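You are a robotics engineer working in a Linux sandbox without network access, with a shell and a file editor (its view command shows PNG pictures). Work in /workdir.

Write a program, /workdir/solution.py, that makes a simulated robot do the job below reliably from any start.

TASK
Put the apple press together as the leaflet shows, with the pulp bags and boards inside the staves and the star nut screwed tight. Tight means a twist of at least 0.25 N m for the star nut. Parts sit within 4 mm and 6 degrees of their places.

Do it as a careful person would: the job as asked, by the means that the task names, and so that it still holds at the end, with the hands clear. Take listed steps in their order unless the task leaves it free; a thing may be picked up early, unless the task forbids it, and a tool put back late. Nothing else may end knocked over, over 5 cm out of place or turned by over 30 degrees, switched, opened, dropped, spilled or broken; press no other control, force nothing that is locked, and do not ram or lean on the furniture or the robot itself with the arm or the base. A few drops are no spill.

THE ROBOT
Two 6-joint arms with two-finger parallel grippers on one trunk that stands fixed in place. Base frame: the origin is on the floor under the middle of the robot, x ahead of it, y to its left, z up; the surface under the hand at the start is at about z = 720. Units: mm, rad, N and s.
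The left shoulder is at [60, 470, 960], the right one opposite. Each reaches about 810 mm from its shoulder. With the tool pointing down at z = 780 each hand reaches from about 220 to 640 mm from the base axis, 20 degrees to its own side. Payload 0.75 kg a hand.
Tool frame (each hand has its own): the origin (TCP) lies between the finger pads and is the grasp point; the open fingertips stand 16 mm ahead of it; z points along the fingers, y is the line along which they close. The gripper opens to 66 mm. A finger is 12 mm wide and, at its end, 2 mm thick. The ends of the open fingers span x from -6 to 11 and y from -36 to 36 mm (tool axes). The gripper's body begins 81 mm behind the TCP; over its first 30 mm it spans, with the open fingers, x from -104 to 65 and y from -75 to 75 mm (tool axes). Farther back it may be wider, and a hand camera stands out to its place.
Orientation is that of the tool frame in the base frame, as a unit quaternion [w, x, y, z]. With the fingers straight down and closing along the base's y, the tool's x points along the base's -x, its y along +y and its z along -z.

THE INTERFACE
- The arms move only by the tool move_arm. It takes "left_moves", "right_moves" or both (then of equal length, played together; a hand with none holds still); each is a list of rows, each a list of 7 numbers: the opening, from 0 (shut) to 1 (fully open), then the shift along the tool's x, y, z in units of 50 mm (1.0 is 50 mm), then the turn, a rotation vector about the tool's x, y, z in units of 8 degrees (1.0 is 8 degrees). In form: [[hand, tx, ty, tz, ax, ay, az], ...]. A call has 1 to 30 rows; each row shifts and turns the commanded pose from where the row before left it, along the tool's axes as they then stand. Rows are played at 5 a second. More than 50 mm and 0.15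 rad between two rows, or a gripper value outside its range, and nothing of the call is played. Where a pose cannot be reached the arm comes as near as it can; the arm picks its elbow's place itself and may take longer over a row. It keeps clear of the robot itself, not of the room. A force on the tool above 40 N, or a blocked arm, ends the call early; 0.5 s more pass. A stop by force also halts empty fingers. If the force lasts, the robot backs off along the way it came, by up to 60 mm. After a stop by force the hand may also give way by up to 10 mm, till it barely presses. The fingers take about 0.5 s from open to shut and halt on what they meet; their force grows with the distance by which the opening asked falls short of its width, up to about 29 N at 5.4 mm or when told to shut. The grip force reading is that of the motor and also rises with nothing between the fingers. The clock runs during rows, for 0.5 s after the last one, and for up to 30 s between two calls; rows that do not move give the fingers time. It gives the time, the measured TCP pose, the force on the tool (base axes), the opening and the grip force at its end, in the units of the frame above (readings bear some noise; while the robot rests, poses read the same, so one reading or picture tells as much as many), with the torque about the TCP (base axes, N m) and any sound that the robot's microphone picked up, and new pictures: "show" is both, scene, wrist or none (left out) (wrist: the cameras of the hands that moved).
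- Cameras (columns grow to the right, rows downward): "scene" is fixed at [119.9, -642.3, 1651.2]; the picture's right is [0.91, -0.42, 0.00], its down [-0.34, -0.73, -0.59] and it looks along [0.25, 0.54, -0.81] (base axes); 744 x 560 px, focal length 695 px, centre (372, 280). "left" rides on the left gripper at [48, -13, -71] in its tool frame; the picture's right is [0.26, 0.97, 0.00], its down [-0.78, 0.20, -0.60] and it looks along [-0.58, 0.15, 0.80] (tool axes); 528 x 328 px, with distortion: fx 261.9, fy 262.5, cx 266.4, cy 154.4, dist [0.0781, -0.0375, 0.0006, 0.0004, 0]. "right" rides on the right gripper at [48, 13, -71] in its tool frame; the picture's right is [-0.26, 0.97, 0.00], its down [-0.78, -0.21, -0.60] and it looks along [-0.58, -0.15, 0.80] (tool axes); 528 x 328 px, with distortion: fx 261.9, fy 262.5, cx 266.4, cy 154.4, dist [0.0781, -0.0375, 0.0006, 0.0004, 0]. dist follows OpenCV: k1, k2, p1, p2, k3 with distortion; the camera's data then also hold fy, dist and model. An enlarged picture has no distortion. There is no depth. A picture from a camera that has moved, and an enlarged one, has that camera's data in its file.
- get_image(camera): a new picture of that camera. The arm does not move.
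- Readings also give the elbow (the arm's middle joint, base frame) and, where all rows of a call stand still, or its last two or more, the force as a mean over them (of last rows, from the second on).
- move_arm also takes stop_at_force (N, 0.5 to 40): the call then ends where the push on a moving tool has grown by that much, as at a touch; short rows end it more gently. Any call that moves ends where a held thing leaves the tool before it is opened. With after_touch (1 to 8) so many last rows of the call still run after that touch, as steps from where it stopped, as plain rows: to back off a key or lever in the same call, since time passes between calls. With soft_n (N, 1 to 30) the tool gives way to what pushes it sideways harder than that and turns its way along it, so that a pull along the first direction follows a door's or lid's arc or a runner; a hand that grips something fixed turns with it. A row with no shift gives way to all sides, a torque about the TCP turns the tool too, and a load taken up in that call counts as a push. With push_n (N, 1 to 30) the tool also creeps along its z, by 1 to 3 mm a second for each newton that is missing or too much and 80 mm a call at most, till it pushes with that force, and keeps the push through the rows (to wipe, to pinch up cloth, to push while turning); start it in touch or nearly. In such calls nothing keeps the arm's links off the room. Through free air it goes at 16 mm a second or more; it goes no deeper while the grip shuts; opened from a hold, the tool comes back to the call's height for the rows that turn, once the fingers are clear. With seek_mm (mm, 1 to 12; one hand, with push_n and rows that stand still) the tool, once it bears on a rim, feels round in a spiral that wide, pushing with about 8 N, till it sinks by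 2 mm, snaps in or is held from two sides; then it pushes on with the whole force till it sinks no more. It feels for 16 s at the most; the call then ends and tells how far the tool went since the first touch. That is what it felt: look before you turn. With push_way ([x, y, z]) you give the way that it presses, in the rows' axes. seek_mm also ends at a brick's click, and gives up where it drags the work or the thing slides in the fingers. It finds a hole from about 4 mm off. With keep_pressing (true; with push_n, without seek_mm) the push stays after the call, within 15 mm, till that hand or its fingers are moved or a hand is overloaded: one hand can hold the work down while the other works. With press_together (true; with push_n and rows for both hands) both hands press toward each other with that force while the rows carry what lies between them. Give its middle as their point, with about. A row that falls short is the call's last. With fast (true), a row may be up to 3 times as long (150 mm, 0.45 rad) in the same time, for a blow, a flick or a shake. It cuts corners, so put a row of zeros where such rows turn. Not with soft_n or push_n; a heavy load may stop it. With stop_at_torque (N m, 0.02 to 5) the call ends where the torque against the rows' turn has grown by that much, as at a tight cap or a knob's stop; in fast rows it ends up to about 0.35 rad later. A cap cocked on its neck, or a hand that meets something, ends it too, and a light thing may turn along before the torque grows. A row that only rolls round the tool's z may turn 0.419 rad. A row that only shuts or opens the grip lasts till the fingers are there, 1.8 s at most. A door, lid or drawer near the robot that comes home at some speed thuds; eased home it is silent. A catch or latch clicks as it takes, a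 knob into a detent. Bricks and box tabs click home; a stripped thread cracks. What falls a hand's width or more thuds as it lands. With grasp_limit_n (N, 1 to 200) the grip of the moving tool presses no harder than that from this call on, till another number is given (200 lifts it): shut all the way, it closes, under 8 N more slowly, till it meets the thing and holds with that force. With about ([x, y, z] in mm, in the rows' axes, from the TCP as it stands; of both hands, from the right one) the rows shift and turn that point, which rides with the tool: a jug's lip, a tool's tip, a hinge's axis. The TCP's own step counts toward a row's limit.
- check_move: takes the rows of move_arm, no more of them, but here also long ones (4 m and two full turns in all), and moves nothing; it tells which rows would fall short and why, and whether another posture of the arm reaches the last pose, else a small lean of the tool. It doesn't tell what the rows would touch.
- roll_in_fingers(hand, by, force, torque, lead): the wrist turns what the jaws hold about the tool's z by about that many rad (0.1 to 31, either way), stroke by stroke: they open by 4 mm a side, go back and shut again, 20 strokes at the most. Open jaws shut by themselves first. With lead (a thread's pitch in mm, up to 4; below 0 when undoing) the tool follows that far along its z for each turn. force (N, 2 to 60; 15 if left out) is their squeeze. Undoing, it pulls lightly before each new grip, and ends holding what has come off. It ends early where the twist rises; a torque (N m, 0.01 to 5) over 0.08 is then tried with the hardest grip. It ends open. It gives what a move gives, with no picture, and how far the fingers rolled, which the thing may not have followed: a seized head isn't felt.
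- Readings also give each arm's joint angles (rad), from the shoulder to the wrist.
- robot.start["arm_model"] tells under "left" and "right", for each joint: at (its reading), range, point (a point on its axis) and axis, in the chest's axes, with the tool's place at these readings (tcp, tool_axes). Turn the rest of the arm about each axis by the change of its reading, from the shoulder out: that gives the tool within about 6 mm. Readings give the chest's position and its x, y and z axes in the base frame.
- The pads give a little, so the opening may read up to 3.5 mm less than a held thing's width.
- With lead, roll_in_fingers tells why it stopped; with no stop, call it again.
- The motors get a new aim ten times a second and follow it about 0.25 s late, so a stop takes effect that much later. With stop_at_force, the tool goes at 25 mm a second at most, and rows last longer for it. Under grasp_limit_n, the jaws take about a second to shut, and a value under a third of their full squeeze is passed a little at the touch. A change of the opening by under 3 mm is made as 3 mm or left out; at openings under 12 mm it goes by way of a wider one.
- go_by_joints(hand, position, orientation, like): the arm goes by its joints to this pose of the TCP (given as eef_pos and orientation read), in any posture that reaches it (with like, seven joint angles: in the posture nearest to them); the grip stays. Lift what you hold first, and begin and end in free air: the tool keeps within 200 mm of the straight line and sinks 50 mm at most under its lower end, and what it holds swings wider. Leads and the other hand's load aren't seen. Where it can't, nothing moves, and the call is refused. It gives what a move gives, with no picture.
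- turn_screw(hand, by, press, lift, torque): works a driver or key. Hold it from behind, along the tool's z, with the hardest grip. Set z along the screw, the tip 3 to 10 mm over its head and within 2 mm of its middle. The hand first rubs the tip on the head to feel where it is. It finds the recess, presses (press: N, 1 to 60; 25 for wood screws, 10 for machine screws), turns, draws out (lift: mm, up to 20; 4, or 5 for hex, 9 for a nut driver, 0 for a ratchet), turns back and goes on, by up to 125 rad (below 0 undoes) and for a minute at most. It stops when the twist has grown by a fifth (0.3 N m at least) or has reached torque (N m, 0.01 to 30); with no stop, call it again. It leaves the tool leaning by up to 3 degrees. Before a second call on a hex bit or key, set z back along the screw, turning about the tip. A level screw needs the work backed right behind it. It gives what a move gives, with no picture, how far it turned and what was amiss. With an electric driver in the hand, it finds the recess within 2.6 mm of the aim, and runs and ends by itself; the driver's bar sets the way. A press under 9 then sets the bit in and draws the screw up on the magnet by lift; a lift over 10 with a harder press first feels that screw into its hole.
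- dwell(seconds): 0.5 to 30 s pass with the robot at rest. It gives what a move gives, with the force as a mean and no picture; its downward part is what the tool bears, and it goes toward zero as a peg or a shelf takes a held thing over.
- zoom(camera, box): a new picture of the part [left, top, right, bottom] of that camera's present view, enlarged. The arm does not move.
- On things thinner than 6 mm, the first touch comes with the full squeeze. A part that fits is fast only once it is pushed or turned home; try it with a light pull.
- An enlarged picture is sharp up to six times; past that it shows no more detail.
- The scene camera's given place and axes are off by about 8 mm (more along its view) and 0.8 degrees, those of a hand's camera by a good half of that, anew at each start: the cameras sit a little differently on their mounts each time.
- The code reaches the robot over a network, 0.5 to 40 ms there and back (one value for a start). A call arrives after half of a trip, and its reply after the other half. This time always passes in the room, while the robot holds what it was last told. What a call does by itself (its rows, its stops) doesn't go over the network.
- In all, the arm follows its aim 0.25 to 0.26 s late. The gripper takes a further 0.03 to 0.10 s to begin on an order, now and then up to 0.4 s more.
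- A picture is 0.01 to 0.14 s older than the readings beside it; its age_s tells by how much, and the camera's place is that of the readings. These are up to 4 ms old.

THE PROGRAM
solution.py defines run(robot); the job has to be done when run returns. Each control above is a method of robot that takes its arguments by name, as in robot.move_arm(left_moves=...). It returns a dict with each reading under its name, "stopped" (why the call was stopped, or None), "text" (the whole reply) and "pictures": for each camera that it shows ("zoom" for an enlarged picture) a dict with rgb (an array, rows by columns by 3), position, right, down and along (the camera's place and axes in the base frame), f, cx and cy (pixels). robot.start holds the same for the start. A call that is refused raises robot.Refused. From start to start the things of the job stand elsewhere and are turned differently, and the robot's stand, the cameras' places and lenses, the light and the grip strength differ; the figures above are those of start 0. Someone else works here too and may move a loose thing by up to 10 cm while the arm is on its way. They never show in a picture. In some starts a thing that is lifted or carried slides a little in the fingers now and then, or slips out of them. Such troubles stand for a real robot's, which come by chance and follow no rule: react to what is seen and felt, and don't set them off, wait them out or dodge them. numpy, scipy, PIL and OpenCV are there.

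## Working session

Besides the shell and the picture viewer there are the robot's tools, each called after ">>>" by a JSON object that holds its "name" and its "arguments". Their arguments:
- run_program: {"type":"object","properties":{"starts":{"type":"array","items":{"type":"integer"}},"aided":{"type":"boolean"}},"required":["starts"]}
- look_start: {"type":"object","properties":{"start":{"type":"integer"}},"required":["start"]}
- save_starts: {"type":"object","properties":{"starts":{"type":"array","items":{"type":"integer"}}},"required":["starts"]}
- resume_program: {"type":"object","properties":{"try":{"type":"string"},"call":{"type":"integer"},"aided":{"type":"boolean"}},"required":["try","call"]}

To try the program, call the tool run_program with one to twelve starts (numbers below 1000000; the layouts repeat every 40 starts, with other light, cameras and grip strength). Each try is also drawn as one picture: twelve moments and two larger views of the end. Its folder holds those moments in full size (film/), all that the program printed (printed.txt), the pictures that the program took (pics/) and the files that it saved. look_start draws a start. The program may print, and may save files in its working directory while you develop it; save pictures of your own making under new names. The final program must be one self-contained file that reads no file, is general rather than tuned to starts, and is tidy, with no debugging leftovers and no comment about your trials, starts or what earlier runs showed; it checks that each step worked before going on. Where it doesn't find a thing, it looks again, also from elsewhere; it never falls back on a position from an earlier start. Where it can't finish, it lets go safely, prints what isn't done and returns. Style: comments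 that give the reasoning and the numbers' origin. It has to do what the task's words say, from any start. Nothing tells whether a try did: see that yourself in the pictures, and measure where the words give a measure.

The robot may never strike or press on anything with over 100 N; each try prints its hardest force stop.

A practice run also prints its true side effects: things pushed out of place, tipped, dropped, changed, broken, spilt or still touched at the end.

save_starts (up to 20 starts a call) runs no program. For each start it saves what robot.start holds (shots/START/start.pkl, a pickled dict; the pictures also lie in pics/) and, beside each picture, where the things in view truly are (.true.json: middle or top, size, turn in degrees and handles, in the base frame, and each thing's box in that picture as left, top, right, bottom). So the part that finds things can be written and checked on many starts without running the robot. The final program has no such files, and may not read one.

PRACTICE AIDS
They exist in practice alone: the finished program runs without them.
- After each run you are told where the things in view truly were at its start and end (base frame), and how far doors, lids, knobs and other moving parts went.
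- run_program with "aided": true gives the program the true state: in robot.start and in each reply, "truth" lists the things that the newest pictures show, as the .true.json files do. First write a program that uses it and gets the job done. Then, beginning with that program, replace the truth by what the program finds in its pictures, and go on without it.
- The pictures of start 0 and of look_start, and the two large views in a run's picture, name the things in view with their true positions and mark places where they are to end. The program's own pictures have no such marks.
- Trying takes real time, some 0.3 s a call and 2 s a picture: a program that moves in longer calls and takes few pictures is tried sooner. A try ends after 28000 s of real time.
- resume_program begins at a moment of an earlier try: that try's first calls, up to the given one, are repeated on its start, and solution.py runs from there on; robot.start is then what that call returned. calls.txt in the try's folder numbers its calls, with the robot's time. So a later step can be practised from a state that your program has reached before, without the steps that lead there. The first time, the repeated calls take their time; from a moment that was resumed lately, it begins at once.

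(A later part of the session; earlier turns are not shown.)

```bash
cd /workdir; cat src/p45_pictures.py; cat src/p60_cell.py
```

```text
# ---------------------------------------------------------------- pictures

BINS = 8        # directions of edges that are told apart
# Each material's range of log(red / green), log(blue / green) and log(brightness), in sun and shade, once the
# camera's colour cast is taken off so that the table's first two come to TABLE_TINT.
COLOURS = {"red": ((0.8, 9), (-9, 9), (0, 9)),
           "oak": ((0.28, 0.68), (-2.2, -0.42), (0, 9)),
           "beech": ((0.19, 0.5), (-1.2, -0.26), (3.6, 9)),
           "walnut": ((0.28, 0.7), (-0.9, -0.18), (0, 4.55)),
           "cream": ((0.03, 0.18), (-0.75, -0.12), (3.8, 9)),
           "grey": ((-0.05, 0.12), (-0.2, 0.05), (3.3, 9)),
           "black": ((-0.12, 0.2), (-0.25, 0.18), (0, 4.45)),
           "white": ((-0.06, 0.12), (-0.16, 0.06), (4.8, 9)),
           "blue": ((-0.4, -0.03), (-0.12, 0.3), (3.7, 9))}
TABLE_TINT = np.array([-0.13, 0.07])
GRAIN = np.float32(1 / 160)     # what is worked out for every pixel is kept in one byte, in steps of this


def packed(values):
    return cv2.convertScaleAbs(values.reshape(len(values), -1), alpha=1 / float(GRAIN)).reshape(values.shape)


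class Picture:
    """An enlarged (and so undistorted) picture.  While `frozen` is None its camera has not moved since."""

    def __init__(self, camera, data, robot_solids):
        self.camera, self.rgb = camera, data["rgb"]
        self.given_f = data["f"]
        self.centre = np.array([data["cx"], data["cy"]], float) - 0.5     # pixel centres are whole numbers here
        self.size = np.array(self.rgb.shape[1::-1])
        self.robot_solids = robot_solids
        self.frozen = None
        self.maps = {}
        # The square root evens out the grain and the contrast between light and shade.
        self.image = cv2.GaussianBlur(np.sqrt(self.rgb.astype(np.float32) + 6), (0, 0), 0.8)
        if camera.cast is None:
            tints = self.tints(np.zeros(2))
            table = self.fitting(tints, "blue") > 0.9
            if table.mean() > 0.08:
                camera.cast = np.median(tints[:2, table], 1) - TABLE_TINT

    @property
    def T(self):
        return self.camera.T if self.frozen is None else self.frozen

    @property
    def f(self):
        return self.given_f * (1 + self.camera.scale)

    def freeze(self):
        self.frozen = self.T
        return self

    def pixels(self, points):
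        """Where points (in the camera's axes) show."""
        return points[..., :2] / np.maximum(points[..., 2:], 1.0) * self.f + self.centre

    def shows(self, points, border=3):
        uv = self.pixels(points)
        return (points[..., 2] > 20) & ((uv > border) & (uv < self.size - 1 - border)).all(-1)

    def edges_at(self, uv, bins, blur):
        """How clearly (0 to about 1) an edge across each of these directions runs within `blur` px of each place."""
        if 0 not in self.maps:
            self.maps[0] = packed(oriented_edges(self.image))
        if blur not in self.maps:
            self.maps[blur] = np.array([packed(cv2.GaussianBlur(m * GRAIN, (0, 0), blur) * (blur * 1.6))
                                        for m in self.maps[0]])
        return self.maps[blur][(bins, *self.whole(uv))] * GRAIN

    def tints(self, cast):
        r, g, b = np.moveaxis(2 * np.log(self.image), 2, 0)
        return np.array([r - g - cast[0], b - g - cast[1], (r + g + b) / 3], np.float32)

    @staticmethod
    def fitting(tints, colour):
        fits = 1
        for value, (low, high), soft in zip(tints, COLOURS[colour], (0.05, 0.08, 0.3)):
            fits = fits * np.clip(np.minimum(value - low, high - value) / soft + 0.7, 0, 1)
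        return fits

    def colour_at(self, uv, colour, over=1):
        """How well (0 to 1) these places, each taken over a square of so many px, fit a material."""
        if colour not in self.maps:
            cast = (0, 0) if self.camera.cast is None else self.camera.cast
            self.maps[colour] = packed(self.fitting(self.tints(cast), colour))
        return (self.maps[colour] if over == 1 else cv2.blur(self.maps[colour], (over, over)))[self.whole(uv)] * GRAIN

    def colour_of(self, points, colour):
        """The same for points in the base axes."""
        return self.colour_at(self.pixels(apply(inv(self.T), points)), colour)

    def whole(self, uv):
        """Row and column of the pixels nearest to these places."""
        return tuple(np.clip(uv[..., i] + 0.5, 0, self.size[i] - 1).astype(np.int32) for i in (1, 0))

    def edges_across(self, uv, normals, reach):
        """The four strongest edges within `reach` px along each normal: how far along, and how clear."""
        steps = np.arange(-reach - 1, reach + 1.01, 0.5)
        profile = 0
        for aside in (-1.5, 0, 1.5):
            at = ((uv + aside * normals[:, ::-1] * [-1, 1])[:, None] + steps[:, None] * normals[:, None])
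            profile = profile + cv2.remap(self.image, at.astype(np.float32), None, cv2.INTER_LINEAR,
                                          borderMode=cv2.BORDER_REPLICATE)
        slope = np.linalg.norm(profile[:, 4:] - profile[:, :-4], axis=2) / 3
        before, at, after = slope[:, :-2], slope[:, 1:-1], slope[:, 2:]
        peaks = at * ((at > before) & (at >= after))
        places = steps[3:-3] + 0.25 * (after - before) / np.maximum(2 * at - after - before, 1e-6) * (peaks > 0)
        best = np.argsort(-peaks, 1)[:, :4]
        strength = np.take_along_axis(peaks, best, 1) ** 2
        return np.take_along_axis(places, best, 1), strength / (strength + 0.5)


def oriented_edges(image):
    """Thinned edges of a picture, sorted by the direction of their normal."""
    gx, gy = (cv2.Sobel(image, cv2.CV_32F, *d) / 4 for d in ((1, 0), (0, 1)))
    xx, yy, xy = (cv2.GaussianBlur(p.sum(2), (0, 0), 0.7) for p in (gx * gx, gy * gy, gx * gy))
    energy = cv2.magnitude(xx - yy, 2 * xy)
    double = cv2.phase(xx - yy, 2 * xy)
    ridge = np.clip(2.2 * (energy / (cv2.GaussianBlur(energy, (0, 0), 2.0) + 1e-4) - 1), 0, 1)
    clarity = ridge * energy / (energy + 0.25)
    return np.array([clarity * np.maximum(np.cos(double - 2 * math.pi * k / BINS), 0) ** 3 for k in range(BINS)],
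                    np.float32)


def direction_bins(normals):
    return np.round(np.arctan2(normals[..., 1], normals[..., 0]) * BINS / math.pi).astype(int) % BINS


class Outline:
    """The edges of a mesh at pose T that a picture should show, and how they move with the mesh."""

    def __init__(self, picture, mesh, T, others):
        view = inv(picture.T)
        C = view @ T
        index, self.outer = mesh.edges_from(inv(C)[:3, 3])
        points = apply(C, mesh.points[index])
        seen = picture.shows(points)
        seen[seen] = ~hidden(points[seen], [(mesh, C)] + [(body, view @ at) for body, at in others])
        index, self.outer = index[seen], self.outer[seen]
        points = apply(C, mesh.rounded(index, self.outer, inv(C)[:3, 3]))
        self.uv = picture.pixels(points)
        self.within = picture.pixels(points - 2.5 * mesh.outward[index] @ C[:3, :3].T)
        along = (picture.pixels(points + 0.1 * mesh.tangents[index] @ C[:3, :3].T) - self.uv) * 10
        length = np.linalg.norm(along, axis=1) + 1e-9
        self.normals = along[:, ::-1] * [-1, 1] / length[:, None]
        # Points closer than 4 px tell the same.
        self.weights = np.minimum(1, length * mesh.lengths[index] / 4) * np.where(self.outer, 1.0, mesh.relief)
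        slope = np.concatenate([np.broadcast_to(np.eye(2), (len(index), 2, 2)),
                                -(points[:, :2] / points[:, 2:])[..., None]], 2)
        slope = slope * (picture.f / points[:, 2])[:, None, None] @ C[:3, :3]
        # Pixels for each of: the mesh's shift and turn in its own axes, and the focal length's error.
        self.motion = np.concatenate([slope, np.cross(mesh.points[index][:, None], slope),
                                      (self.uv - picture.centre)[..., None]], 2)
        self.across = np.einsum("ni,nij->nj", self.normals, self.motion)


FROZEN_DOUBT = spread(1.0, 0.2)     # of a camera that has moved on since


class Fit:
    """A thing's pose fitted to the edges in some pictures.  Nothing is believed until accept()."""

    def __init__(self, thing, pictures, others, seed=0):
        self.thing, self.pictures, self.others = thing, pictures, others
        self.mesh, self.start, belief = thing.kind.mesh, thing.T, thing.belief
        back = adjoint(inv(self.start))
        n = 7 * len(pictures)
        # Seven quantities for each picture: the thing's error as seen from that camera, and the lens's.
        vague = np.r_[spread(thing.kind.vague, thing.kind.vague / 2), 1e-4]
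        self.A, self.noise = np.zeros((n, len(belief.P))), np.diag(np.tile(vague ** 2, len(pictures)))
        for k, picture in enumerate(pictures):
            rows = slice(7 * k, 7 * k + 6)
            self.A[rows] = back @ thing.twist()
            if picture.frozen is None:
                self.A[rows] -= back @ picture.camera.twist()
                self.A[7 * k + 6, picture.camera.block.stop - 1] = 1
            else:
                B = adjoint(inv(self.start) @ picture.T)
                self.noise[rows, rows] += B @ np.diag(FROZEN_DOUBT ** 2) @ B.T
        self.prior = self.A @ belief.P @ self.A.T + self.noise
        self.root = np.linalg.cholesky(self.prior + 1e-12 * np.eye(n))
        self.random = np.random.default_rng(seed)
        self.score = self.amount = self.colour = self.surprise = 0.0
        self.delta, self.H, self.b = np.zeros(n), np.zeros((n, n)), np.zeros(n)
        self.search()

    def outlines(self, delta):
        """Each picture's outline of the thing, were its errors these."""
        out = []
        for picture, d in zip(self.pictures, delta.reshape(-1, 7)):
            outline = Outline(picture, self.mesh, moved(self.start, d), self.others + picture.robot_solids)
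            outline.uv = outline.uv + outline.motion[..., 6] * d[6]
            out.append(outline)
        return out

    def search(self):
        """Try many poses that the belief allows on blurred edges, then refine the few best."""
        outlines = self.outlines(self.delta)
        if sum(o.weights.sum() for o in outlines) < 8:
            return
        swing = max(np.sqrt(np.square(o.across @ self.root[7 * k:7 * k + 7]).sum(1).mean())
                    for k, o in enumerate(outlines) if len(o.uv))
        starts = [np.zeros(len(self.delta))]
        if swing > 1.5:
            starts = self.likely_poses(outlines, swing)
        best = max((self.refine(self.root @ z) for z in starts), key=lambda r: r[0])
        _, self.delta, self.H, self.b, self.score, self.colour, self.amount = best
        self.surprise = np.linalg.norm(np.linalg.solve(self.root, self.delta))

    def likely_poses(self, outlines, swing):
        blur = 2 if swing < 7 else 4 if swing < 20 else 7
        slopes = np.concatenate([o.across @ self.root[7 * k:7 * k + 7] for k, o in enumerate(outlines)])
        strength, axes = np.linalg.eigh(slopes.T @ slopes / len(slopes))
        strength, axes = np.sqrt(strength[strength > 0.1]), axes[:, strength > 0.1]     # px for one deviation

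        def merit(w, blur):
            total = 0
            for k, (picture, o) in enumerate(zip(self.pictures, outlines)):
                some = slice(None, None, len(o.uv) // 160 + 1)
                motion = (o.motion[some] @ self.root[7 * k:7 * k + 7] @ axes).astype(np.float32)
                shifts = np.swapaxes(motion @ w.T.astype(np.float32), 1, 2)
                uv, within = (a[some, None].astype(np.float32) + shifts for a in (o.uv, o.within))
                found = (picture.edges_at(uv, direction_bins(o.normals[some])[:, None], blur)
                         + 0.3 * picture.colour_at(within, self.thing.kind.colour))
                total = total + o.weights[some] @ found * some.step
            return total / sum(o.weights.sum() for o in outlines) - 0.004 * np.square(w).sum(1)

        def distinct(w, value, count, px):
            kept = []
            for i in np.argsort(-value)[:300]:
                if len(kept) < count and all(np.linalg.norm((w[i] - k) * strength) > px for k in kept):
                    kept.append(w[i])
            return np.array(kept)

        w = self.random.normal(size=(3000, len(strength))) * np.linspace(0, 2.5, 3000)[:, None] ** 0.5
        w = distinct(w, merit(w, blur), 8, 1.5 * blur)
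        for step, blur in ((1.0 * blur, blur), (0.6 * blur, blur), (0.6 * blur, min(blur, 4)), (1.5, 2), (0.8, 2)):
            tries = w[:, None] + self.random.normal(size=(len(w), 60, w.shape[1])) * np.minimum(
                step / strength / 1.5, 0.7) * np.linspace(0, 1.5, 60)[:, None]
            value = merit(tries.reshape(-1, w.shape[1]), blur).reshape(len(w), 60)
            w, value = tries[np.arange(len(w)), value.argmax(1)], value.max(1)
        good = value > value.max() - 0.1
        return list(distinct(w[good], value[good], 3, 2.5) @ axes.T)

    def refine(self, delta):
        """Pull the outline onto the nearest edges, with a narrowing sense of what is near."""
        n = len(delta)
        for widths in ((3.0, 2.4, 2.0, 1.6), (1.6, 1.2, 1.0, 0.9, 0.9)):
            outlines, base = self.outlines(delta), delta
            found = [p.edges_across(o.uv, o.normals, math.ceil(2.5 * widths[0])) if len(o.uv) else None
                     for p, o in zip(self.pictures, outlines)]
            for width in widths:
                H, b, matched = np.zeros((n, n)), np.zeros(n), 0.0
                for k, (o, edges) in enumerate(zip(outlines, found)):
                    if edges is not None:
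                        rows = slice(7 * k, 7 * k + 7)
                        miss = edges[0] - (o.across @ (delta - base)[rows])[:, None]
                        chance = edges[1] * np.exp(-0.5 * (miss / (1.3 * width)) ** 2)
                        total = chance.sum(1) + 1e-9
                        weight = o.weights * total / (total + 0.15)
                        matched += weight.sum()
                        # Neighbouring points err alike, so each counts as a fifth.
                        weighted = o.across.T * (0.2 * weight / width ** 2)
                        H[rows, rows] = weighted @ o.across
                        b[rows] = weighted @ ((chance * miss).sum(1) / total + o.across @ delta[rows])
                delta = self.prior @ np.linalg.solve(np.eye(n) + H @ self.prior, b)
        amount = sum(o.weights.sum() for o in outlines)
        score = matched / max(amount, 8)
        colour = sum(o.weights @ p.colour_at(o.within, self.thing.kind.colour)
                     for p, o in zip(self.pictures, outlines)) / max(amount, 8)
        unlikely = np.square(np.linalg.solve(self.root, delta)).sum()
        return score + 0.4 * colour - 0.003 * unlikely, delta, H, b, score, colour, amount

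    @cached_property
    def likeness(self):
        """How surely (0 to 1) this is the thing: it has its colour, and clear edges in every direction.

        Wood grain or a board's rim can stand in for the edges of one direction, so the weaker ones count.
        """
        support, amounts = [0.0], [6.0]
        for p, o in zip(self.pictures, self.outlines(self.delta)):
            bins = direction_bins(o.normals)
            clear = np.minimum(p.edges_at(o.uv, bins, 1) / 0.6, 1)
            for k in range(BINS):
                amounts.append(o.weights[bins == k].sum() + 1e-9)
                support.append(o.weights[bins == k] @ clear[bins == k] / amounts[-1])
        order = np.argsort(support)
        share = np.diff(np.minimum(np.cumsum(np.array(amounts)[order]) / sum(amounts), 0.55), prepend=0) / 0.55
        return share @ np.array(support)[order] * min(1.0, 0.4 + 1.5 * self.colour) - 0.001 * self.surprise ** 2

    @property
    def T(self):
        """The pose that accept() would lead to."""
        P = self.thing.belief.P
        gain = P[self.thing.block] @ self.A.T @ np.linalg.inv(np.eye(len(self.b)) + self.H @ self.prior)
        return moved(self.start, gain @ self.b)

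    def accept(self):
        self.thing.belief.learn(self.A, self.noise, self.H, self.b)


# ------------------------------------------------------------ the work cell

class Stuck(Exception):
    """A step could not be done; the text says which."""


TABLE_TOP = Solid(box(-400, 1400, -1200, 1200, TABLE - 100, TABLE))
STAND = Solid(box(-400, 163, -620, 620, 0, 835))            # what the arms are bolted to
# Till the things are found, all the room that they and the leaflet could fill is kept out of.
UNEXPLORED = [Solid(box(200, 1400, -800, 800, TABLE, TABLE + SPINDLE_TOP + 15)),
              Solid(box(580, 1400, -500, 500, TABLE, TABLE + 330))]
# Loose things may be moved unseen, and there is clutter.  None of it is higher than this.
HEADROOM = TABLE + 110
HOME = np.array([0.0, -0.65, 2.1, 0.0, 1.45, 0.0])           # drawn in over the stand, out of the other arm's way


def reachable(q, margin=0.0):
    return ((q > Q_LOW + margin) & (q < Q_HIGH - margin)).all(-1)


def effort(q0, q1):
    """About the seconds that a move between two postures takes."""
    return (np.abs(q1 - q0) * [2.5, 2.5, 2.0, 1.3, 1.3, 1.3]).max(-1)


class Cell:
    """The robot and what it believes to be around it: looking, and moving without touching anything."""

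    def __init__(self, robot):
        self.robot, self.belief, self.arms = robot, Belief(), []
        self.arms += [Arm(robot, self.belief, name, self.arms) for name in ("left", "right")]
        self.scene = Camera(self.belief, "scene", robot.start["pictures"]["scene"])
        self.cameras = [self.scene] + [arm.camera for arm in self.arms]
        self.things, self.unexplored = [], UNEXPLORED
        self.random = np.random.default_rng(0)

    def other(self, arm):
        return self.arms[arm is self.arms[0]]

    def add(self, kind, T, doubt):
        self.things.append(Thing(self.belief, kind, T, doubt))
        return self.things[-1]

    def all_of(self, kind):
        return [t for t in self.things if t.kind is kind]

    # Moving.

    def obstacles(self, arm, but=()):
        """All that this arm and its load must not touch; with no arm, all that is not the robot's or in its hands."""
        pairs = [(s, np.eye(4)) for s in [TABLE_TOP, STAND] + self.unexplored]
        pairs += [s for thing in self.things if thing not in but and thing.holder is None for s in thing.solids()]
        return Placed(pairs + (self.other(arm).with_load(self.other(arm).q) if arm else []))

    def route(self, arm, q0, q1, margin=18.0):
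        """Postures that lead from q0 to q1 by straight, free legs: the quickest of some detours, or None."""
        obstacles = self.obstacles(arm)
        ends = [Placed(arm.with_load(q)) for q in (q0, q1)]
        gaps = [end.gap(obstacles, margin) for end in ends]

        def free(a, b):
            n = int(effort(a, b) / 0.07) + 1
            for k in sorted(range(1, n + 1), key=lambda k: -(k & -k)):       # coarse to fine
                q = a + (b - a) * k / n
                solids = Placed(arm.with_load(q))
                # Where an end lies low, or closer to something than the margin, the way may too, near that end.
                height = min(end.low[:, 2].min() - 8 + 0.7 * np.linalg.norm((solids.low - end.low)[0, :2])
                             for end in ends)
                need = min([margin] + [g - 1.5 + 25 * effort(q, end) for g, end in zip(gaps, (q0, q1))])
                if solids.low[:, 2].min() < min(height, HEADROOM) or solids.gap(obstacles, margin) < need:
                    return False
            return True

        def exits(q):
            """The hand raised, or drawn back along its fingers."""
            T = arm.tool_at(q)
            out = arm.joints_for(np.array([S for h in (50, 110) for S in (shift(z=h) @ T, T @ shift(z=-h))]))
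            return [e for e in out if reachable(e) and effort(e, q) < 1.5] + [q + h * lift for h in (0.1, 0.25, 0.5)]

        lift = np.array([0, -1, 0, 0, 0, 0])
        pairs = [(a, b) for a in exits(q0) for b in exits(q1)]
        ways = [[]] + [[(q0 + q1) / 2 + h * lift] for h in (0.1, 0.2, 0.35, 0.5)] + [[a, b] for a, b in pairs]
        for k in range(300):
            a, b = pairs[k % len(pairs)]
            size = self.random.uniform(0.3, 1.3) * np.array([0.3, 0.25, 0.3, 0.4, 0.4, 0.4])
            via = a + (b - a) * self.random.uniform() + size * (self.random.normal(size=6) + 0.8 * lift)
            ways.append([[via], [via, b], [a, via], [a, via, b]][k % 4])
        ways = [[q0] + way + [q1] for way in ways if all(reachable(q) for q in way)]
        for way in sorted(ways, key=lambda w: sum(effort(a, b) + 0.5 for a, b in zip(w, w[1:]))):
            if all(free(a, b) for a, b in zip(way, way[1:])):
                return way
        return None

    def go(self, arm, q):
        """Go to a posture; the other arm draws back first if it is in the way."""
        way, other = self.route(arm, arm.q, q), self.other(arm)
        if way is None and other.load is None and effort(other.q, HOME) > 0.2:
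            other.follow(other.through(self.route(other, other.q, HOME) or []))
            way = self.route(arm, arm.q, q)
        way = way or self.route(arm, arm.q, q, 8.0)
        if way is None:
            raise Stuck(f"the {arm.name} arm finds no free way")
        arm.follow(arm.through(way))

    # Looking.

    def robot_solids(self):
        solids = self.arms[0].solids() + self.arms[1].solids() + [(STAND, np.eye(4))]
        return solids + [(LIMBS[0], a.frames_at(a.q)[0]) for a in self.arms]

    def bodies(self, but=()):
        return [(t.kind.mesh, t.T) for t in self.things if t not in but and t.kind is not MAT]

    def picture(self, camera, points=None, border=12.0):
        """A new picture, enlarged (six times at most) to these points and `border` mm round them."""
        low, high = np.zeros(2), camera.size.astype(float)
        if points is not None:
            seen = apply(inv(camera.T), points)
            seen = seen[seen[:, 2] > 20]
            if len(seen):
                uv = seen[:, :2] / seen[:, 2:] * camera.f + camera.centre
                pad = border * camera.f / np.median(seen[:, 2])
                low, high = np.clip(uv.min(0) - pad, 0, high), np.clip(uv.max(0) + pad, 0, high)
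        size = camera.size * np.clip(((high - low) / camera.size).max(), 1 / 6, 1)
        corner = np.clip((low + high - size) / 2, 0, camera.size - size)
        reply = self.robot.zoom(camera=camera.name, box=np.round(np.r_[corner, corner + size]).astype(int).tolist())
        return Picture(camera, reply["pictures"]["zoom"], self.robot_solids())

    def fit(self, thing, pictures):
        return Fit(thing, pictures, self.bodies(but=[thing]))

    def in_sight(self, T, camera, points, bodies):
        """The share of the points that this camera would see from pose T."""
        view = inv(T)
        seen = apply(view, points)
        uv = seen[:, :2] / np.maximum(seen[:, 2:], 1) * camera.f + camera.centre
        inside = (seen[:, 2] > 40) & ((uv > 12) & (uv < camera.size - 12)).all(1)
        return np.mean(inside & ~hidden(seen, [(body, view @ at) for body, at in bodies]))

    def viewpoint(self, arm, points, distance, elevation=(35, 88), cost=None, share=0.8, but=(), avoid=None,
                  screens=None):
        """A free posture whose camera sees the points from within these distances (mm) and elevations (deg)."""
        n, camera = 1500, arm.camera
        azimuth, up = self.random.uniform(-math.pi, math.pi, n), np.radians(self.random.uniform(*elevation, n))
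        along = -np.c_[np.cos(up) * np.cos(azimuth), np.cos(up) * np.sin(azimuth), np.sin(up)]
        right = np.cross(along, self.random.normal(size=(n, 3)))
        right /= np.linalg.norm(right, axis=1, keepdims=True)
        T = np.tile(np.eye(4), (n, 1, 1))
        T[:, :3, :3] = np.stack([right, np.cross(along, right), along], 2)
        T[:, :3, 3] = np.mean(points, 0) - along * self.random.uniform(*distance, (n, 1))
        # The fingers stand in the picture's lower part, so the points are put above its middle.
        T = T @ turn(X, rad(-6 if arm.width > 50 else -21))
        q = arm.joints_for(T @ inv(camera.mount))
        T, q = T[reachable(q, 0.1)], q[reachable(q, 0.1)]
        costs = effort(arm.q, q) + (cost(T, q) if cost else 0)
        obstacles = self.obstacles(arm)
        bodies = self.bodies(but) + (screens or self.other(arm).solids()) + [(STAND, np.eye(4))]
        for k in np.argsort(costs)[:150]:
            solids = Placed(arm.with_load(q[k]))
            if (solids.low[:, 2].min() > HEADROOM and solids.gap(obstacles, 25) >= 25
                    and (avoid is None or solids.gap(avoid, 45) >= 45)
                    and self.in_sight(T[k], camera, points, bodies + solids.pairs[:2]) >= share):
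                return q[k]
        return None
```

```bash
cd /workdir; cat dev/d.py dev/h_job.py dev/t_res.py dev/mk.sh dev/lg.sh dev/why.py dev/t_job.py; cat dev/sub.py; ls runs | tail -15
```

```text
import glob,pickle,time,sys
for f in sorted(glob.glob('/workdir/src/p*.py')): exec(compile(open(f).read(),f,'exec'))
from PIL import Image
np.set_printoptions(precision=2,suppress=True,linewidth=200)
def show(ims,cols=2,out='/tmp/v.png'):
    h=max(i.shape[0] for i in ims); w=max(i.shape[1] for i in ims); M=np.zeros((h*((len(ims)+cols-1)//cols),w*cols,3),np.uint8)
    for k,i in enumerate(ims): M[k//cols*h:k//cols*h+i.shape[0],k%cols*w:k%cols*w+i.shape[1]]=i
    Image.fromarray(M).save(out)
def draw(p,items,scale=1,col=(0,255,0),im=None,occl=True):
    if im is None: im=cv2.resize(p.rgb,None,fx=scale,fy=scale,interpolation=cv2.INTER_AREA if scale<1 else cv2.INTER_CUBIC)
    for k,(m,T) in enumerate(items):
        for u in Outline(p,m,T,(items[:k]+items[k+1:]+p.robot_solids) if occl else []).uv:
            cv2.circle(im,tuple(int(round(x*16)) for x in (u+.5)*scale-.5),10,col,-1,cv2.LINE_AA,4)
    return im
def label(im,t): cv2.putText(im,str(t),(4,16),0,.5,(0,0,0),3); cv2.putText(im,str(t),(4,16),0,.5,(255,255,255),1); return im
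class R0: pass
def load(n,run='013'):
    D=pickle.load(open(f'/workdir/runs/{run}_start{n}/rec.pkl','rb')); r=R0(); r.start=D['start']; return Cell(r),D
def goto(c,d):
    for a,q,w in zip(c.arms,d['q'],d['w']): a.arrive(q); a.width=w
    return Picture(dict(scene=c.scene,left=c.arms[0].camera,right=c.arms[1].camera)[d['cam']],d['data'],c.robot_solids())
def truepan(D): tp=[t for t in D['truth'] if 'pan' in t['name']][0]; return shift(*tp['centre'][:2],720)@turn(Z,rad(tp['yaw']))@shift(0,11)
STARTS=[0,1,2,4,6,7,13,15,17]
def truerack(D):
    S=[t for t in D['truth'] if 'stave' in t['name']]; c=np.array([t['centre'][:2] for t in S]); return shift(*(c.min(0)+c.max(0))/2,729)@turn(Z,rad(S[0]['yaw']+90))
def calibrated(n):
    c,D=load(n); P=truepan(D); K=truerack(D)
    pan=c.add(PAN,P,spread((.4,.4,.3),(.03,.03,.4))); rack=c.add(RACK,K,spread((1,1,.3),(.03,.03,.5)))
    for it in range(2):
        pics=[]
        for d in D['rec']:
            p=goto(c,d); p.tag=d['tag']
            for th in (pan,rack)[:it+1]:
                f=c.fit(th,[p])
                if f.score>0.4 and f.amount>40: f.accept()
            pics.append(p.freeze())
        if it==0:
            for o in c.arms+[a.camera for a in c.arms]+[c.scene]: c.belief.restart(o.block,np.diag(o.doubt**2))
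            pan.put(P,spread((.4,.4,.3),(.03,.03,.4)))
    for p in pics: p.maps={}
    return c,D,pics
import json
def shot_truth(n):
    allt={}
    for cam in('scene','left','right'):
        for t in json.load(open(f'/workdir/shots/{n}/pics/000_{cam}.true.json'))['things']: allt[(t['name'],tuple(t['centre']))]=t
    return dict(truth=list(allt.values()))
def blank(n):
    r=R0(); r.start=pickle.load(open(f'/workdir/shots/{n}/start.pkl','rb')); c=Cell(r); c.unexplored=[]; return c
def closeups():
    A=pickle.load(open('/workdir/runs/009_start0/cal.pkl','rb')); r=R0(); r.start=A['start']; c=Cell(r); P=shift(453,-40,720)@turn(Z,rad(-90)); out={}
    def go(d):
        for a in c.arms: a.arrive(read_joints(d['read'],a.name)); a.width=d['read'][a.name+'_width']
        return Picture(c.arms[d['side']=='right'].camera,d['pic'],c.robot_solids())
    pan=c.add(PAN,P,spread((.4,.4,.3),(.03,.03,.4)))
    for it in range(2):
        for d in A['D']:
            if d['what']=='pan':
                f=c.fit(pan,[go(d)])
                if f.score>.4: f.accept()
        if it==0:
            for o in c.arms+[a.camera for a in c.arms]: c.belief.restart(o.block,np.diag(o.doubt**2))
    for d in A['D']: out.setdefault(d['what'],[]).append(go(d).freeze())
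    return c,out
def loadck(path):
    exec(open('/workdir/dev/harness.py').read().split('def overlay')[0],globals())
    global ROB
    ROB=R0(); return restore(path)
def centre(t): return t.middle
def loadjob(p):
    c=loadck('/workdir/runs/'+p); c.__class__=Job
    if c.bare.shape!=TILES.shape[:2]: c.bare=np.pad(c.bare,[(2,4),(0,0)]); c.map_under([t for t in c.things if t.kind in GRASPS and t.kind is not STAVE])
    if p<'066':
        m=c.all_of(MAT)[0]; T=c.square_patch()[1]
        if np.linalg.norm((T-m.T)[:2,3])>20: m.local=T
    return c
def planview(c,extra=[],out='/tmp/v.png',ret=False):
    im=np.full((640,1300,3),255,np.uint8); px=lambda p:np.int32(np.c_[620-p[:,1],800-p[:,0]])
    for t in TILES[c.bare>0]: u=px(t[None])[0]; im[max(u[1]-5,0):u[1]+5,u[0]-5:u[0]+5]=(200,215,255)
    for pairs,col in [(t.solids(),(0,0,0)) for t in c.things]+extra:
        for s,T in pairs: cv2.polylines(im,[cv2.convexHull(px(apply(T,s.corners)))],True,col,1)
    if ret: return im
    Image.fromarray(im).save(out)
# ---- dev: logging of the job's steps
def _seatname(s): return '%s%d'%(s.kind.name,round(math.degrees(heading(s.local))/30)%12) if s else 'station'
def rel(th,goal):
    d=difference(th.T,goal); R=goal[:3,:3]; return 'off',R.T@d[:3],np.degrees(R.T@d[3:])
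logged(Planner,'order',lambda s,r,kind:[_seatname(x) for x in r])
logged(Planner,'plan',lambda s,r,seat,things,*a:(_seatname(seat),r.arm.name,'held' if r.source.thing.holder else centre(r.source.thing),'->',_seatname(r.target.seat),r.goal[:3,3],'cost',r.cost,'tilt %.0f'%(180-lean(r.grasp)),'w',float(r.width),'way',r.target.way[-1][:3,3]))
logged(Hands,'take',lambda s,r,t:(r,'width',float(t.arm.width),'of',float(t.width)))
logged(Hands,'arrive',lambda s,r,t:(r,*rel(t.arm.load,t.goal),'grasp off %.1f mm %.1f deg'%apart(inv(t.arm.load.local),t.grasp)))
logged(Hands,'enter',lambda s,r,arm,goal,m:(r,*rel(arm.load,goal),'F',vec(arm,'wrist_force')))
logged(Hands,'deliver',lambda s,r,t,*a:(r,*rel(t.source.thing,t.goal)))
logged(Hands,'sink',lambda s,r,arm,goal,h:(h,*rel(arm.load,goal),'F',vec(arm,'wrist_force')))
_br=Hands.bring
def _logbr(s,arm,T,on,pt,*a):
    m=lambda:T[:3,:3].T@(apply(arm.tool,pt)-apply(T,pt)); b=m(); n=ROB.n; r=_br(s,arm,T,on,pt,*a); log('bring (tool axes)',b,'->',m(),ROB.n-n); return r
Hands.bring=_logbr
def truth_of(c,th):
    r=ROB.get_image(camera='scene'); tr=r.get('truth') or []; key=dict(bag='bag',board='board',stave='stave').get(th.kind.name,th.kind.name)
    T=[t for t in tr if key in t['name']]; pn=[t for t in tr if 'pan' in t['name']]
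    if not T or not pn: return None
    P=shift(*pn[0]['centre'][:2],720)@turn(Z,rad(pn[0]['yaw']))@shift(0,11); near=apply(inv(c.pan.T),centre(th)); t=min(T,key=lambda t:np.linalg.norm(apply(inv(P),t['centre'])-near))
    d=apply(inv(P),t['centre'])-near
    return (d,t['yaw']-pn[0]['yaw'],t['tilt']) if np.linalg.norm(d)<25 else None
_fill=Job.fill
def _logfill(s,seat):
    _fill(s,seat); th=[t for t in s.things if t.seat is seat][0]
    log('FILLED',_seatname(seat),'misfit %.1f mm %.1f deg'%tuple(misfit(th,s.pan.T@seat.local)),*(['truth-belief',truth_of(s,th)] if ROB.truth else [])); checkpoint(s,_seatname(seat))
Job.fill=_logfill
_fa=Job.find_again
def _logfa(s,th): log('LOST',th.kind.name,centre(th),'held' if th.holder else ''); _fa(s,th); log('FOUND',th.kind.name,centre(th),'lean',lean(th.T))
Job.find_again=_logfa
def adopt(c):
    "an old checkpoint becomes a Job"
    c.__class__=Job
    if c.bare.shape!=TILES.shape[:2]: c.bare=np.pad(c.bare,[(2,4),(0,0)]); c.map_under([t for t in c.things if t.kind in GRASPS and t.kind is not STAVE])
    for k,v in dict(later={},sighted={},tight=False,cameras=[c.scene]+[a.camera for a in c.arms]).items(): c.__dict__.setdefault(k,v)
    for t in c.things+[c.probe]: t.__dict__.setdefault('seat',None); t.__dict__.setdefault('carrier',t.__dict__.pop('holder',None))
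    c.__dict__.setdefault('turned',0.); c.__dict__.setdefault('friction',[.15])
    for a in c.arms: a.both=c.arms; a.__dict__.setdefault('gripped',0.); a.__dict__.setdefault('command',forward(a.sign,a.aim))
    return c
_lg=Hands.let_go
def _loglg(s,arm,o):
    if not arm.load: log('let go of nothing, width',float(arm.width))
    _lg(s,arm,o)
Hands.let_go=_loglg
def sounds(arm): return [l for l in arm.reply['text'].splitlines() if 'sound' in l.lower() or 'hear' in l.lower()]
logged(Job,'follow_nut',lambda s,r,nut:(r,'yaw',math.degrees(heading(nut.T)),'lean',lean(nut.T),'pan',s.pan.T[:2,3],math.degrees(heading(s.pan.T))))
logged(Job,'screw',lambda s,r,nut:(r,))
_wi=Hands.wind
def _logwi(s,arm,T,n,a,*p,**k):
    try: _wi(s,arm,T,n,a,*p,**k)
    finally: log('wind %.0f got %.1f'%(math.degrees(a),math.degrees(heading(T@inv(arm.tool)))),'F',vec(arm,'wrist_force'),'T',vec(arm,'wrist_torque'),'w',float(arm.width),sounds(arm))
Hands.wind=_logwi
_cg=Counted.__getattr__
def _cget(s,k):
    f=_cg(s,k)
    def g(**kw):
        r=f(**kw); x=[l for l in r.get('text','').splitlines() if 'sound' in l.lower() or 'heard' in l.lower()]
        if x: log('SOUND',x)
        return r
    return g
Counted.__getattr__=_cget
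_ro=Cell.route
def _logro(s,arm,q0,q1,*a):
    g=[Placed(arm.with_load(q)).gap(Placed(s.other(arm).with_load(s.other(arm).q)),40) for q in(q0,q1)]
    if min(g)<25: log('CLOSE to other arm',arm.name,np.array(g))
    return _ro(s,arm,q0,q1,*a)
Cell.route=_logro
_sv=Survey.survey
def _logsv(s): _sv(s); describe(s); checkpoint(s,"surveyed")
Survey.survey=_logsv
logged(Shoves,'make',lambda s,r,sh:(r,sh.arm.name,sh.thing.kind.name,'cost',sh.cost,'w',float(sh.opening),'end',apply(sh.end,sh.thing.kind.mesh.middle),'lean',lean(sh.end),'axis',sh.end[:3,2],'F',vec(sh.arm,'wrist_force')))
# resume: the checkpoint is chosen by matching the robot's readings
import glob
def pick(robot,pattern):
    for f in sorted(glob.glob(pattern),reverse=True):
        c=restore(f)
        if all(np.abs(a.reading-read_joints(robot.start,a.name)).max()<.01 for a in c.arms): log('restored',f); return adopt(c)
    c=adopt(restore(sorted(glob.glob(pattern))[-1])); log('readings differ')
    for a in c.arms: a.take(robot.start); a.anchor()
    return c
def run(robot):
    r=begin(robot); c=pick(robot,CK)
    try:
        for kind in dict.fromkeys(step[0].kind for step in STEPS[:UPTO]): c.put_in(kind)
    except Exception: log(traceback.format_exc()); print('FAILED',traceback.format_exc().splitlines()[-1])
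    print('calls',r.n,'real',round(time.time()-T0),'cpu',round(time.process_time()),'seated',sum(t.seat is not None for t in c.things))
#!/bin/bash
# dev/mk.sh 'checkpoint glob' UPTO [tail]
echo "CK='/workdir/runs/$1'; UPTO=$2" > /tmp/ck.py
cd /workdir && python dev/build.py dev/harness.py dev/h_job.py /tmp/ck.py dev/t_res.py $3
#!/bin/bash
# dev/lg.sh RUN FROM TO [all]
awk -v a=$2 -v b=$3 '$1+0>=a && $1+0<=b && $1 ~ /^[0-9]+$/' /workdir/runs/$1/log.txt | { if [ -z "$4" ]; then grep -vE "  fit|bring|sink|CHECKP"; else cat; fi; } | sed -E 's/ +/ /g; s/\[ /[/g; s/^ ([0-9]+) [0-9]+ /\1 /' | cut -c1-190
# python dev/why.py RUN/ck_N.pkl KIND
exec(open('/workdir/dev/d.py').read())
c=loadck('/workdir/runs/'+sys.argv[1]); kind=globals()[sys.argv[2]]; g=GRASPS[kind]
print('pan',c.pan.T[:2,3],'%.0f'%math.degrees(heading(c.pan.T)))
for th in c.loose(kind):
    s=c.source(th); print('thing',centre(th),'yaw %.0f lean %.0f'%(math.degrees(heading(th.T)),lean(th.T)),[(a.name,'%.2f'%s.least(a,s.grasps).min(),'%.2f'%Transfer([a],[(s,Held(th,s.grasps))]).cost) for a in c.arms])
for seat in c.open_seats([s for st in STEPS for s in st if s.kind is kind]):
    B=c.berths(seat,th); print('seat',round(math.degrees(heading(c.pan.T@seat.local))),len(B),[(a.name,'%.2f'%min([np.inf]+[b.least(a,g).min() for b in B]),'%.2f'%Transfer([a],[(Held(th,b.grasps),b) for b in B]).cost) for a in c.arms])
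    for a in c.arms:
        ok=[(min(b.cost(a,g,k)[0] for b in B)+g.costs[k],k) for k in range(len(g.poses))] if B else []
        for v,k in sorted(ok)[:6]:
            if v<np.inf: print('   ',a.name,k,'%.2f'%v,'z',g.poses[k][:3,2],'y',g.poses[k][:3,1],'at',apply(g.poses[k],PAD))
def finish(c,work):
    for step in (work,c.withdraw):
        try: step()
        except Exception: log(traceback.format_exc()); print('FAILED',traceback.format_exc().splitlines()[-1])
    print('calls',ROB.n,'real',round(time.time()-T0),'cpu',round(time.process_time()),'undone:',c.undone())
def run(robot):
    c=Job(begin(robot)); finish(c,c.work)
def _p(f): return '/workdir/'+f if '/' in f else '/workdir/src/'+f+'.py'
def sub(f,a,b):
    f=_p(f); s=open(f).read(); assert s.count(a)==1,(f,s.count(a),a); open(f,'w').write(s.replace(a,b))
def cut(f,a,z,b=''):
    "replace from the start of text a up to (not including) text z"
    f=_p(f); s=open(f).read(); i=s.index(a); j=s.index(z,i) if z else len(s); open(f,'w').write(s[:i]+b+s[j:])
061_start7
062_start7
063_start15
064_start6
065_start15
066_start0
066_start1
066_start12
066_start14
066_start15
066_start18
066_start3
066_start5
066_start6
066_start7
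```

```bash
cd /workdir; python dev/why.py 066_start18/ck_480.pkl STAVE; dev/lg.sh 066_start18 440 700 | head -70
```

```text
pan [546.29 -34.2 ] -85
thing [447.82 172.9  788.97] yaw 3 lean 0 [('left', '0.00', '0.00'), ('right', 'inf', 'inf')]
thing [445.29 216.82 788.94] yaw 3 lean 0 [('left', '0.00', '0.00'), ('right', 'inf', 'inf')]
thing [440.23 304.68 788.87] yaw 3 lean 0 [('left', '0.00', '0.00'), ('right', 'inf', 'inf')]
thing [512.25 132.53 789.02] yaw 3 lean 0 [('left', '0.00', '0.01'), ('right', 'inf', 'inf')]
thing [509.72 176.46 788.99] yaw 3 lean 0 [('left', '0.00', '0.00'), ('right', 'inf', 'inf')]
thing [507.19 220.39 788.96] yaw 3 lean 0 [('left', '0.00', '0.00'), ('right', 'inf', 'inf')]
thing [504.66 264.32 788.93] yaw 3 lean 0 [('left', '0.00', '0.00'), ('right', 'inf', 'inf')]
thing [499.6  352.17 788.86] yaw 3 lean 0 [('left', '0.00', '0.00'), ('right', 'inf', 'inf')]
seat -85 6 [('left', 'inf', 'inf'), ('right', '0.06', '0.09')]
    right 17 0.07 z [ 0.   -0.28 -0.96] y [-1. -0. -0.] at [  0.   0. 112.]
    right 24 0.07 z [ 0.    0.28 -0.96] y [1. 0. 0.] at [  0.   0. 112.]
    right 14 0.09 z [ 0.   -0.41 -0.91] y [1. 0. 0.] at [  0.   0. 112.]
    right 15 0.09 z [ 0.   -0.41 -0.91] y [-1. -0. -0.] at [  0.   0. 112.]
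    right 26 0.09 z [ 0.    0.41 -0.91] y [1. 0. 0.] at [  0.   0. 112.]
    right 27 0.09 z [ 0.    0.41 -0.91] y [-1. -0. -0.] at [  0.   0. 112.]
seat -55 4 [('left', '1.29', 'inf'), ('right', '0.10', '0.37')]
    right 14 0.34 z [ 0.   -0.41 -0.91] y [1. 0. 0.] at [  0.   0. 112.]
    right 27 0.34 z [ 0.    0.41 -0.91] y [-1. -0. -0.] at [  0.   0. 112.]
    right 12 0.45 z [ 0.   -0.53 -0.85] y [1. 0. 0.] at [  0.   0. 112.]
    right 29 0.45 z [ 0.    0.53 -0.85] y [-1. -0. -0.] at [  0.   0. 112.]
    right 10 0.60 z [ 0.   -0.64 -0.77] y [1. 0. 0.] at [  0.   0. 112.]
    right 31 0.60 z [ 0.    0.64 -0.77] y [-1. -0. -0.] at [  0.   0. 112.]
seat 95 4 [('left', '0.20', '0.26'), ('right', '0.53', '0.74')]
    left 11 0.25 z [ 0.   -0.64 -0.77] y [-1. -0. -0.] at [  0.   0. 112.]
    left 30 0.25 z [ 0.    0.64 -0.77] y [1. 0. 0.] at [  0.   0. 112.]
    left 31 0.26 z [ 0.    0.64 -0.77] y [-1. -0. -0.] at [  0.   0. 112.]
    left 10 0.26 z [ 0.   -0.64 -0.77] y [1. 0. 0.] at [  0.   0. 112.]
    left 8 0.35 z [ 0.   -0.74 -0.67] y [1. 0. 0.] at [  0.   0. 112.]
    left 33 0.35 z [ 0.    0.74 -0.67] y [-1. -0. -0.] at [  0.   0. 112.]
    right 6 0.54 z [ 0.   -0.83 -0.56] y [1. 0. 0.] at [  0.   0. 112.]
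    right 35 0.54 z [ 0.    0.83 -0.56] y [-1. -0. -0.] at [  0.   0. 112.]
    right 7 0.57 z [ 0.   -0.83 -0.56] y [-1. -0. -0.] at [  0.   0. 112.]
    right 34 0.57 z [ 0.    0.83 -0.56] y [1. 0. 0.] at [  0.   0. 112.]
    right 9 0.59 z [ 0.   -0.74 -0.67] y [-1. -0. -0.] at [  0.   0. 112.]
    right 32 0.59 z [ 0.    0.74 -0.67] y [1. 0. 0.] at [  0.   0. 112.]
seat 125 6 [('left', '0.09', '0.89'), ('right', '0.16', '0.48')]
    left 56 0.89 z [ 0.41  0.   -0.91] y [0. 1. 0.] at [  0.   0. 112.]
    left 69 0.89 z [-0.41  0.   -0.91] y [-0. -1. -0.] at [  0.   0. 112.]
    left 54 0.96 z [ 0.53  0.   -0.85] y [0. 1. 0.] at [  0.   0. 112.]
    left 71 0.96 z [-0.53  0.   -0.85] y [-0. -1. -0.] at [  0.   0. 112.]
    left 73 1.06 z [-0.64  0.   -0.77] y [-0. -1. -0.] at [  0.   0. 112.]
    left 52 1.06 z [ 0.64  0.   -0.77] y [0. 1. 0.] at [  0.   0. 112.]
    right 12 0.47 z [ 0.   -0.53 -0.85] y [1. 0. 0.] at [  0.   0. 112.]
    right 29 0.47 z [ 0.    0.53 -0.85] y [-1. -0. -0.] at [  0.   0. 112.]
    right 10 0.57 z [ 0.   -0.64 -0.77] y [1. 0. 0.] at [  0.   0. 112.]
    right 31 0.57 z [ 0.    0.64 -0.77] y [-1. -0. -0.] at [  0.   0. 112.]
    right 11 0.58 z [ 0.   -0.64 -0.77] y [-1. -0. -0.] at [  0.   0. 112.]
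    right 30 0.58 z [ 0.    0.64 -0.77] y [1. 0. 0.] at [  0.   0. 112.]
seat 155 6 [('left', '0.09', '0.91'), ('right', '0.09', '0.35')]
    left 57 0.89 z [ 0.41  0.   -0.91] y [-0. -1. -0.] at [  0.   0. 112.]
    left 68 0.89 z [-0.41  0.   -0.91] y [0. 1. 0.] at [  0.   0. 112.]
    left 56 0.91 z [ 0.41  0.   -0.91] y [0. 1. 0.] at [  0.   0. 112.]
    left 69 0.91 z [-0.41  0.   -0.91] y [-0. -1. -0.] at [  0.   0. 112.]
    left 54 0.96 z [ 0.53  0.   -0.85] y [0. 1. 0.] at [  0.   0. 112.]
    left 55 0.96 z [ 0.53  0.   -0.85] y [-0. -1. -0.] at [  0.   0. 112.]
    right 14 0.35 z [ 0.   -0.41 -0.91] y [1. 0. 0.] at [  0.   0. 112.]
    right 27 0.35 z [ 0.    0.41 -0.91] y [-1. -0. -0.] at [  0.   0. 112.]
    right 26 0.46 z [ 0.    0.41 -0.91] y [1. 0. 0.] at [  0.   0. 112.]
    right 15 0.46 z [ 0.   -0.41 -0.91] y [-1. -0. -0.] at [  0.   0. 112.]
    right 12 0.47 z [ 0.   -0.53 -0.85] y [1. 0. 0.] at [  0.   0. 112.]
    right 29 0.47 z [ 0.    0.53 -0.85] y [-1. -0. -0.] at [  0.   0. 112.]
seat -175 6 [('left', '0.21', '0.58'), ('right', '0.04', '0.30')]
    left 13 0.53 z [ 0.   -0.53 -0.85] y [-1. -0. -0.] at [  0.   0. 112.]
    left 28 0.53 z [ 0.    0.53 -0.85] y [1. 0. 0.] at [  0.   0. 112.]
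    left 10 0.58 z [ 0.   -0.64 -0.77] y [1. 0. 0.] at [  0.   0. 112.]
    left 31 0.58 z [ 0.    0.64 -0.77] y [-1. -0. -0.] at [  0.   0. 112.]
    left 11 0.58 z [ 0.   -0.64 -0.77] y [-1. -0. -0.] at [  0.   0. 112.]
    left 30 0.58 z [ 0.    0.64 -0.77] y [1. 0. 0.] at [  0.   0. 112.]
    right 17 0.26 z [ 0.   -0.28 -0.96] y [-1. -0. -0.] at [  0.   0. 112.]
    right 24 0.26 z [ 0.    0.28 -0.96] y [1. 0. 0.] at [  0.   0. 112.]
    right 25 0.30 z [ 0.    0.28 -0.96] y [-1. -0. -0.] at [  0.   0. 112.]
    right 16 0.30 z [ 0.   -0.28 -0.96] y [1. 0. 0.] at [  0.   0. 112.]
    right 14 0.36 z [ 0.   -0.41 -0.91] y [1. 0. 0.] at [  0.   0. 112.]
    right 15 0.36 z [ 0.   -0.41 -0.91] y [-1. -0. -0.] at [  0.   0. 112.]
seat -145 6 [('left', '0.24', '0.58'), ('right', '0.02', '0.84')]
    left 31 0.58 z [ 0.    0.64 -0.77] y [-1. -0. -0.] at [  0.   0. 112.]
    left 10 0.58 z [ 0.   -0.64 -0.77] y [1. 0. 0.] at [  0.   0. 112.]
    left 8 0.98 z [ 0.   -0.74 -0.67] y [1. 0. 0.] at [  0.   0. 112.]
    left 33 0.98 z [ 0.    0.74 -0.67] y [-1. -0. -0.] at [  0.   0. 112.]
    left 12 1.02 z [ 0.   -0.53 -0.85] y [1. 0. 0.] at [  0.   0. 112.]
    left 29 1.02 z [ 0.    0.53 -0.85] y [-1. -0. -0.] at [  0.   0. 112.]
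    right 60 0.83 z [ 0.14  0.   -0.99] y [0. 1. 0.] at [  0.   0. 112.]
    right 65 0.83 z [-0.14  0.   -0.99] y [-0. -1. -0.] at [  0.   0. 112.]
    right 58 0.84 z [ 0.28  0.   -0.96] y [0. 1. 0.] at [  0.   0. 112.]
    right 67 0.84 z [-0.28  0.   -0.96] y [-0. -1. -0.] at [  0.   0. 112.]
    right 56 0.89 z [ 0.41  0.   -0.91] y [0. 1. 0.] at [  0.   0. 112.]
    right 69 0.89 z [-0.41  0.   -0.91] y [-0. -1. -0.] at [  0.   0. 112.]
seat -115 6 [('left', '0.53', '0.84'), ('right', '0.04', '0.37')]
    left 7 0.78 z [ 0.   -0.83 -0.56] y [-1. -0. -0.] at [  0.   0. 112.]
    left 34 0.78 z [ 0.    0.83 -0.56] y [1. 0. 0.] at [  0.   0. 112.]
    left 6 0.80 z [ 0.   -0.83 -0.56] y [1. 0. 0.] at [  0.   0. 112.]
    left 35 0.80 z [ 0.    0.83 -0.56] y [-1. -0. -0.] at [  0.   0. 112.]
    left 4 0.84 z [ 0.   -0.9  -0.44] y [1. 0. 0.] at [  0.   0. 112.]
    left 37 0.84 z [ 0.    0.9  -0.44] y [-1. -0. -0.] at [  0.   0. 112.]
    right 17 0.34 z [ 0.   -0.28 -0.96] y [-1. -0. -0.] at [  0.   0. 112.]
    right 24 0.34 z [ 0.    0.28 -0.96] y [1. 0. 0.] at [  0.   0. 112.]
    right 15 0.35 z [ 0.   -0.41 -0.91] y [-1. -0. -0.] at [  0.   0. 112.]
    right 26 0.35 z [ 0.    0.41 -0.91] y [1. 0. 0.] at [  0.   0. 112.]
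    right 14 0.36 z [ 0.   -0.41 -0.91] y [1. 0. 0.] at [  0.   0. 112.]
    right 27 0.36 z [ 0.    0.41 -0.91] y [-1. -0. -0.] at [  0.   0. 112.]
442 deliver True off [-0.51 0.66 -0.3 ] [-0.02 -0.5 -0.65]
446 FILLED stave2 misfit 0.4 mm 0.6 deg
446 plan stave5 left [502.13 308.24 788.9 ] -> stave5 [572.62 20.85 750.3 ] cost 0.80 tilt 40 w 10.00 way [9.37 19.86 55.01]
456 take True width 8.80 of 10.00
472 arrive True off [-1.56 1.33 23.61] [0.06 0.19 0.18] grasp off 2.6 mm 1.7 deg
474 enter True off [-1.11 -2.14 6.6 ] [-0.66 0.31 0.25] F [2.5 -1.3 1.2]
478 deliver True off [-1.2 3.06 -0.74] [1.34 0.38 0.28]
480 FILLED stave5 misfit 1.0 mm 2.2 deg
480 plan stave1 left [447.82 172.9 788.97] -> station [629. 477.46 725. ] cost 3.18 tilt 80 w 22.00 way [0. 0. 36.]
490 take True width 20.70 of 22.00
500 arrive True off [7.95 -0.21 -1.49] [-0.17 -0.35 -0.05] grasp off 1.7 mm 1.0 deg
505 deliver True off [0.94 0. -1.99] [-0.07 -0.38 -0.27]
507 plan stave1 left [572.42 489.56 724.46] -> station [369.53 -23.13 725. ] cost 3.24 tilt 80 w 22.00 way [0. 0. 36.]
516 take True width 20.90 of 22.00
527 arrive True off [4.19 1.18 1.56] [0.14 0.13 -0.26] grasp off 1.5 mm 0.6 deg
533 deliver True off [-1.05 0.68 1.55] [0.07 0.02 -0.32]
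536 Traceback (most recent call last):
```

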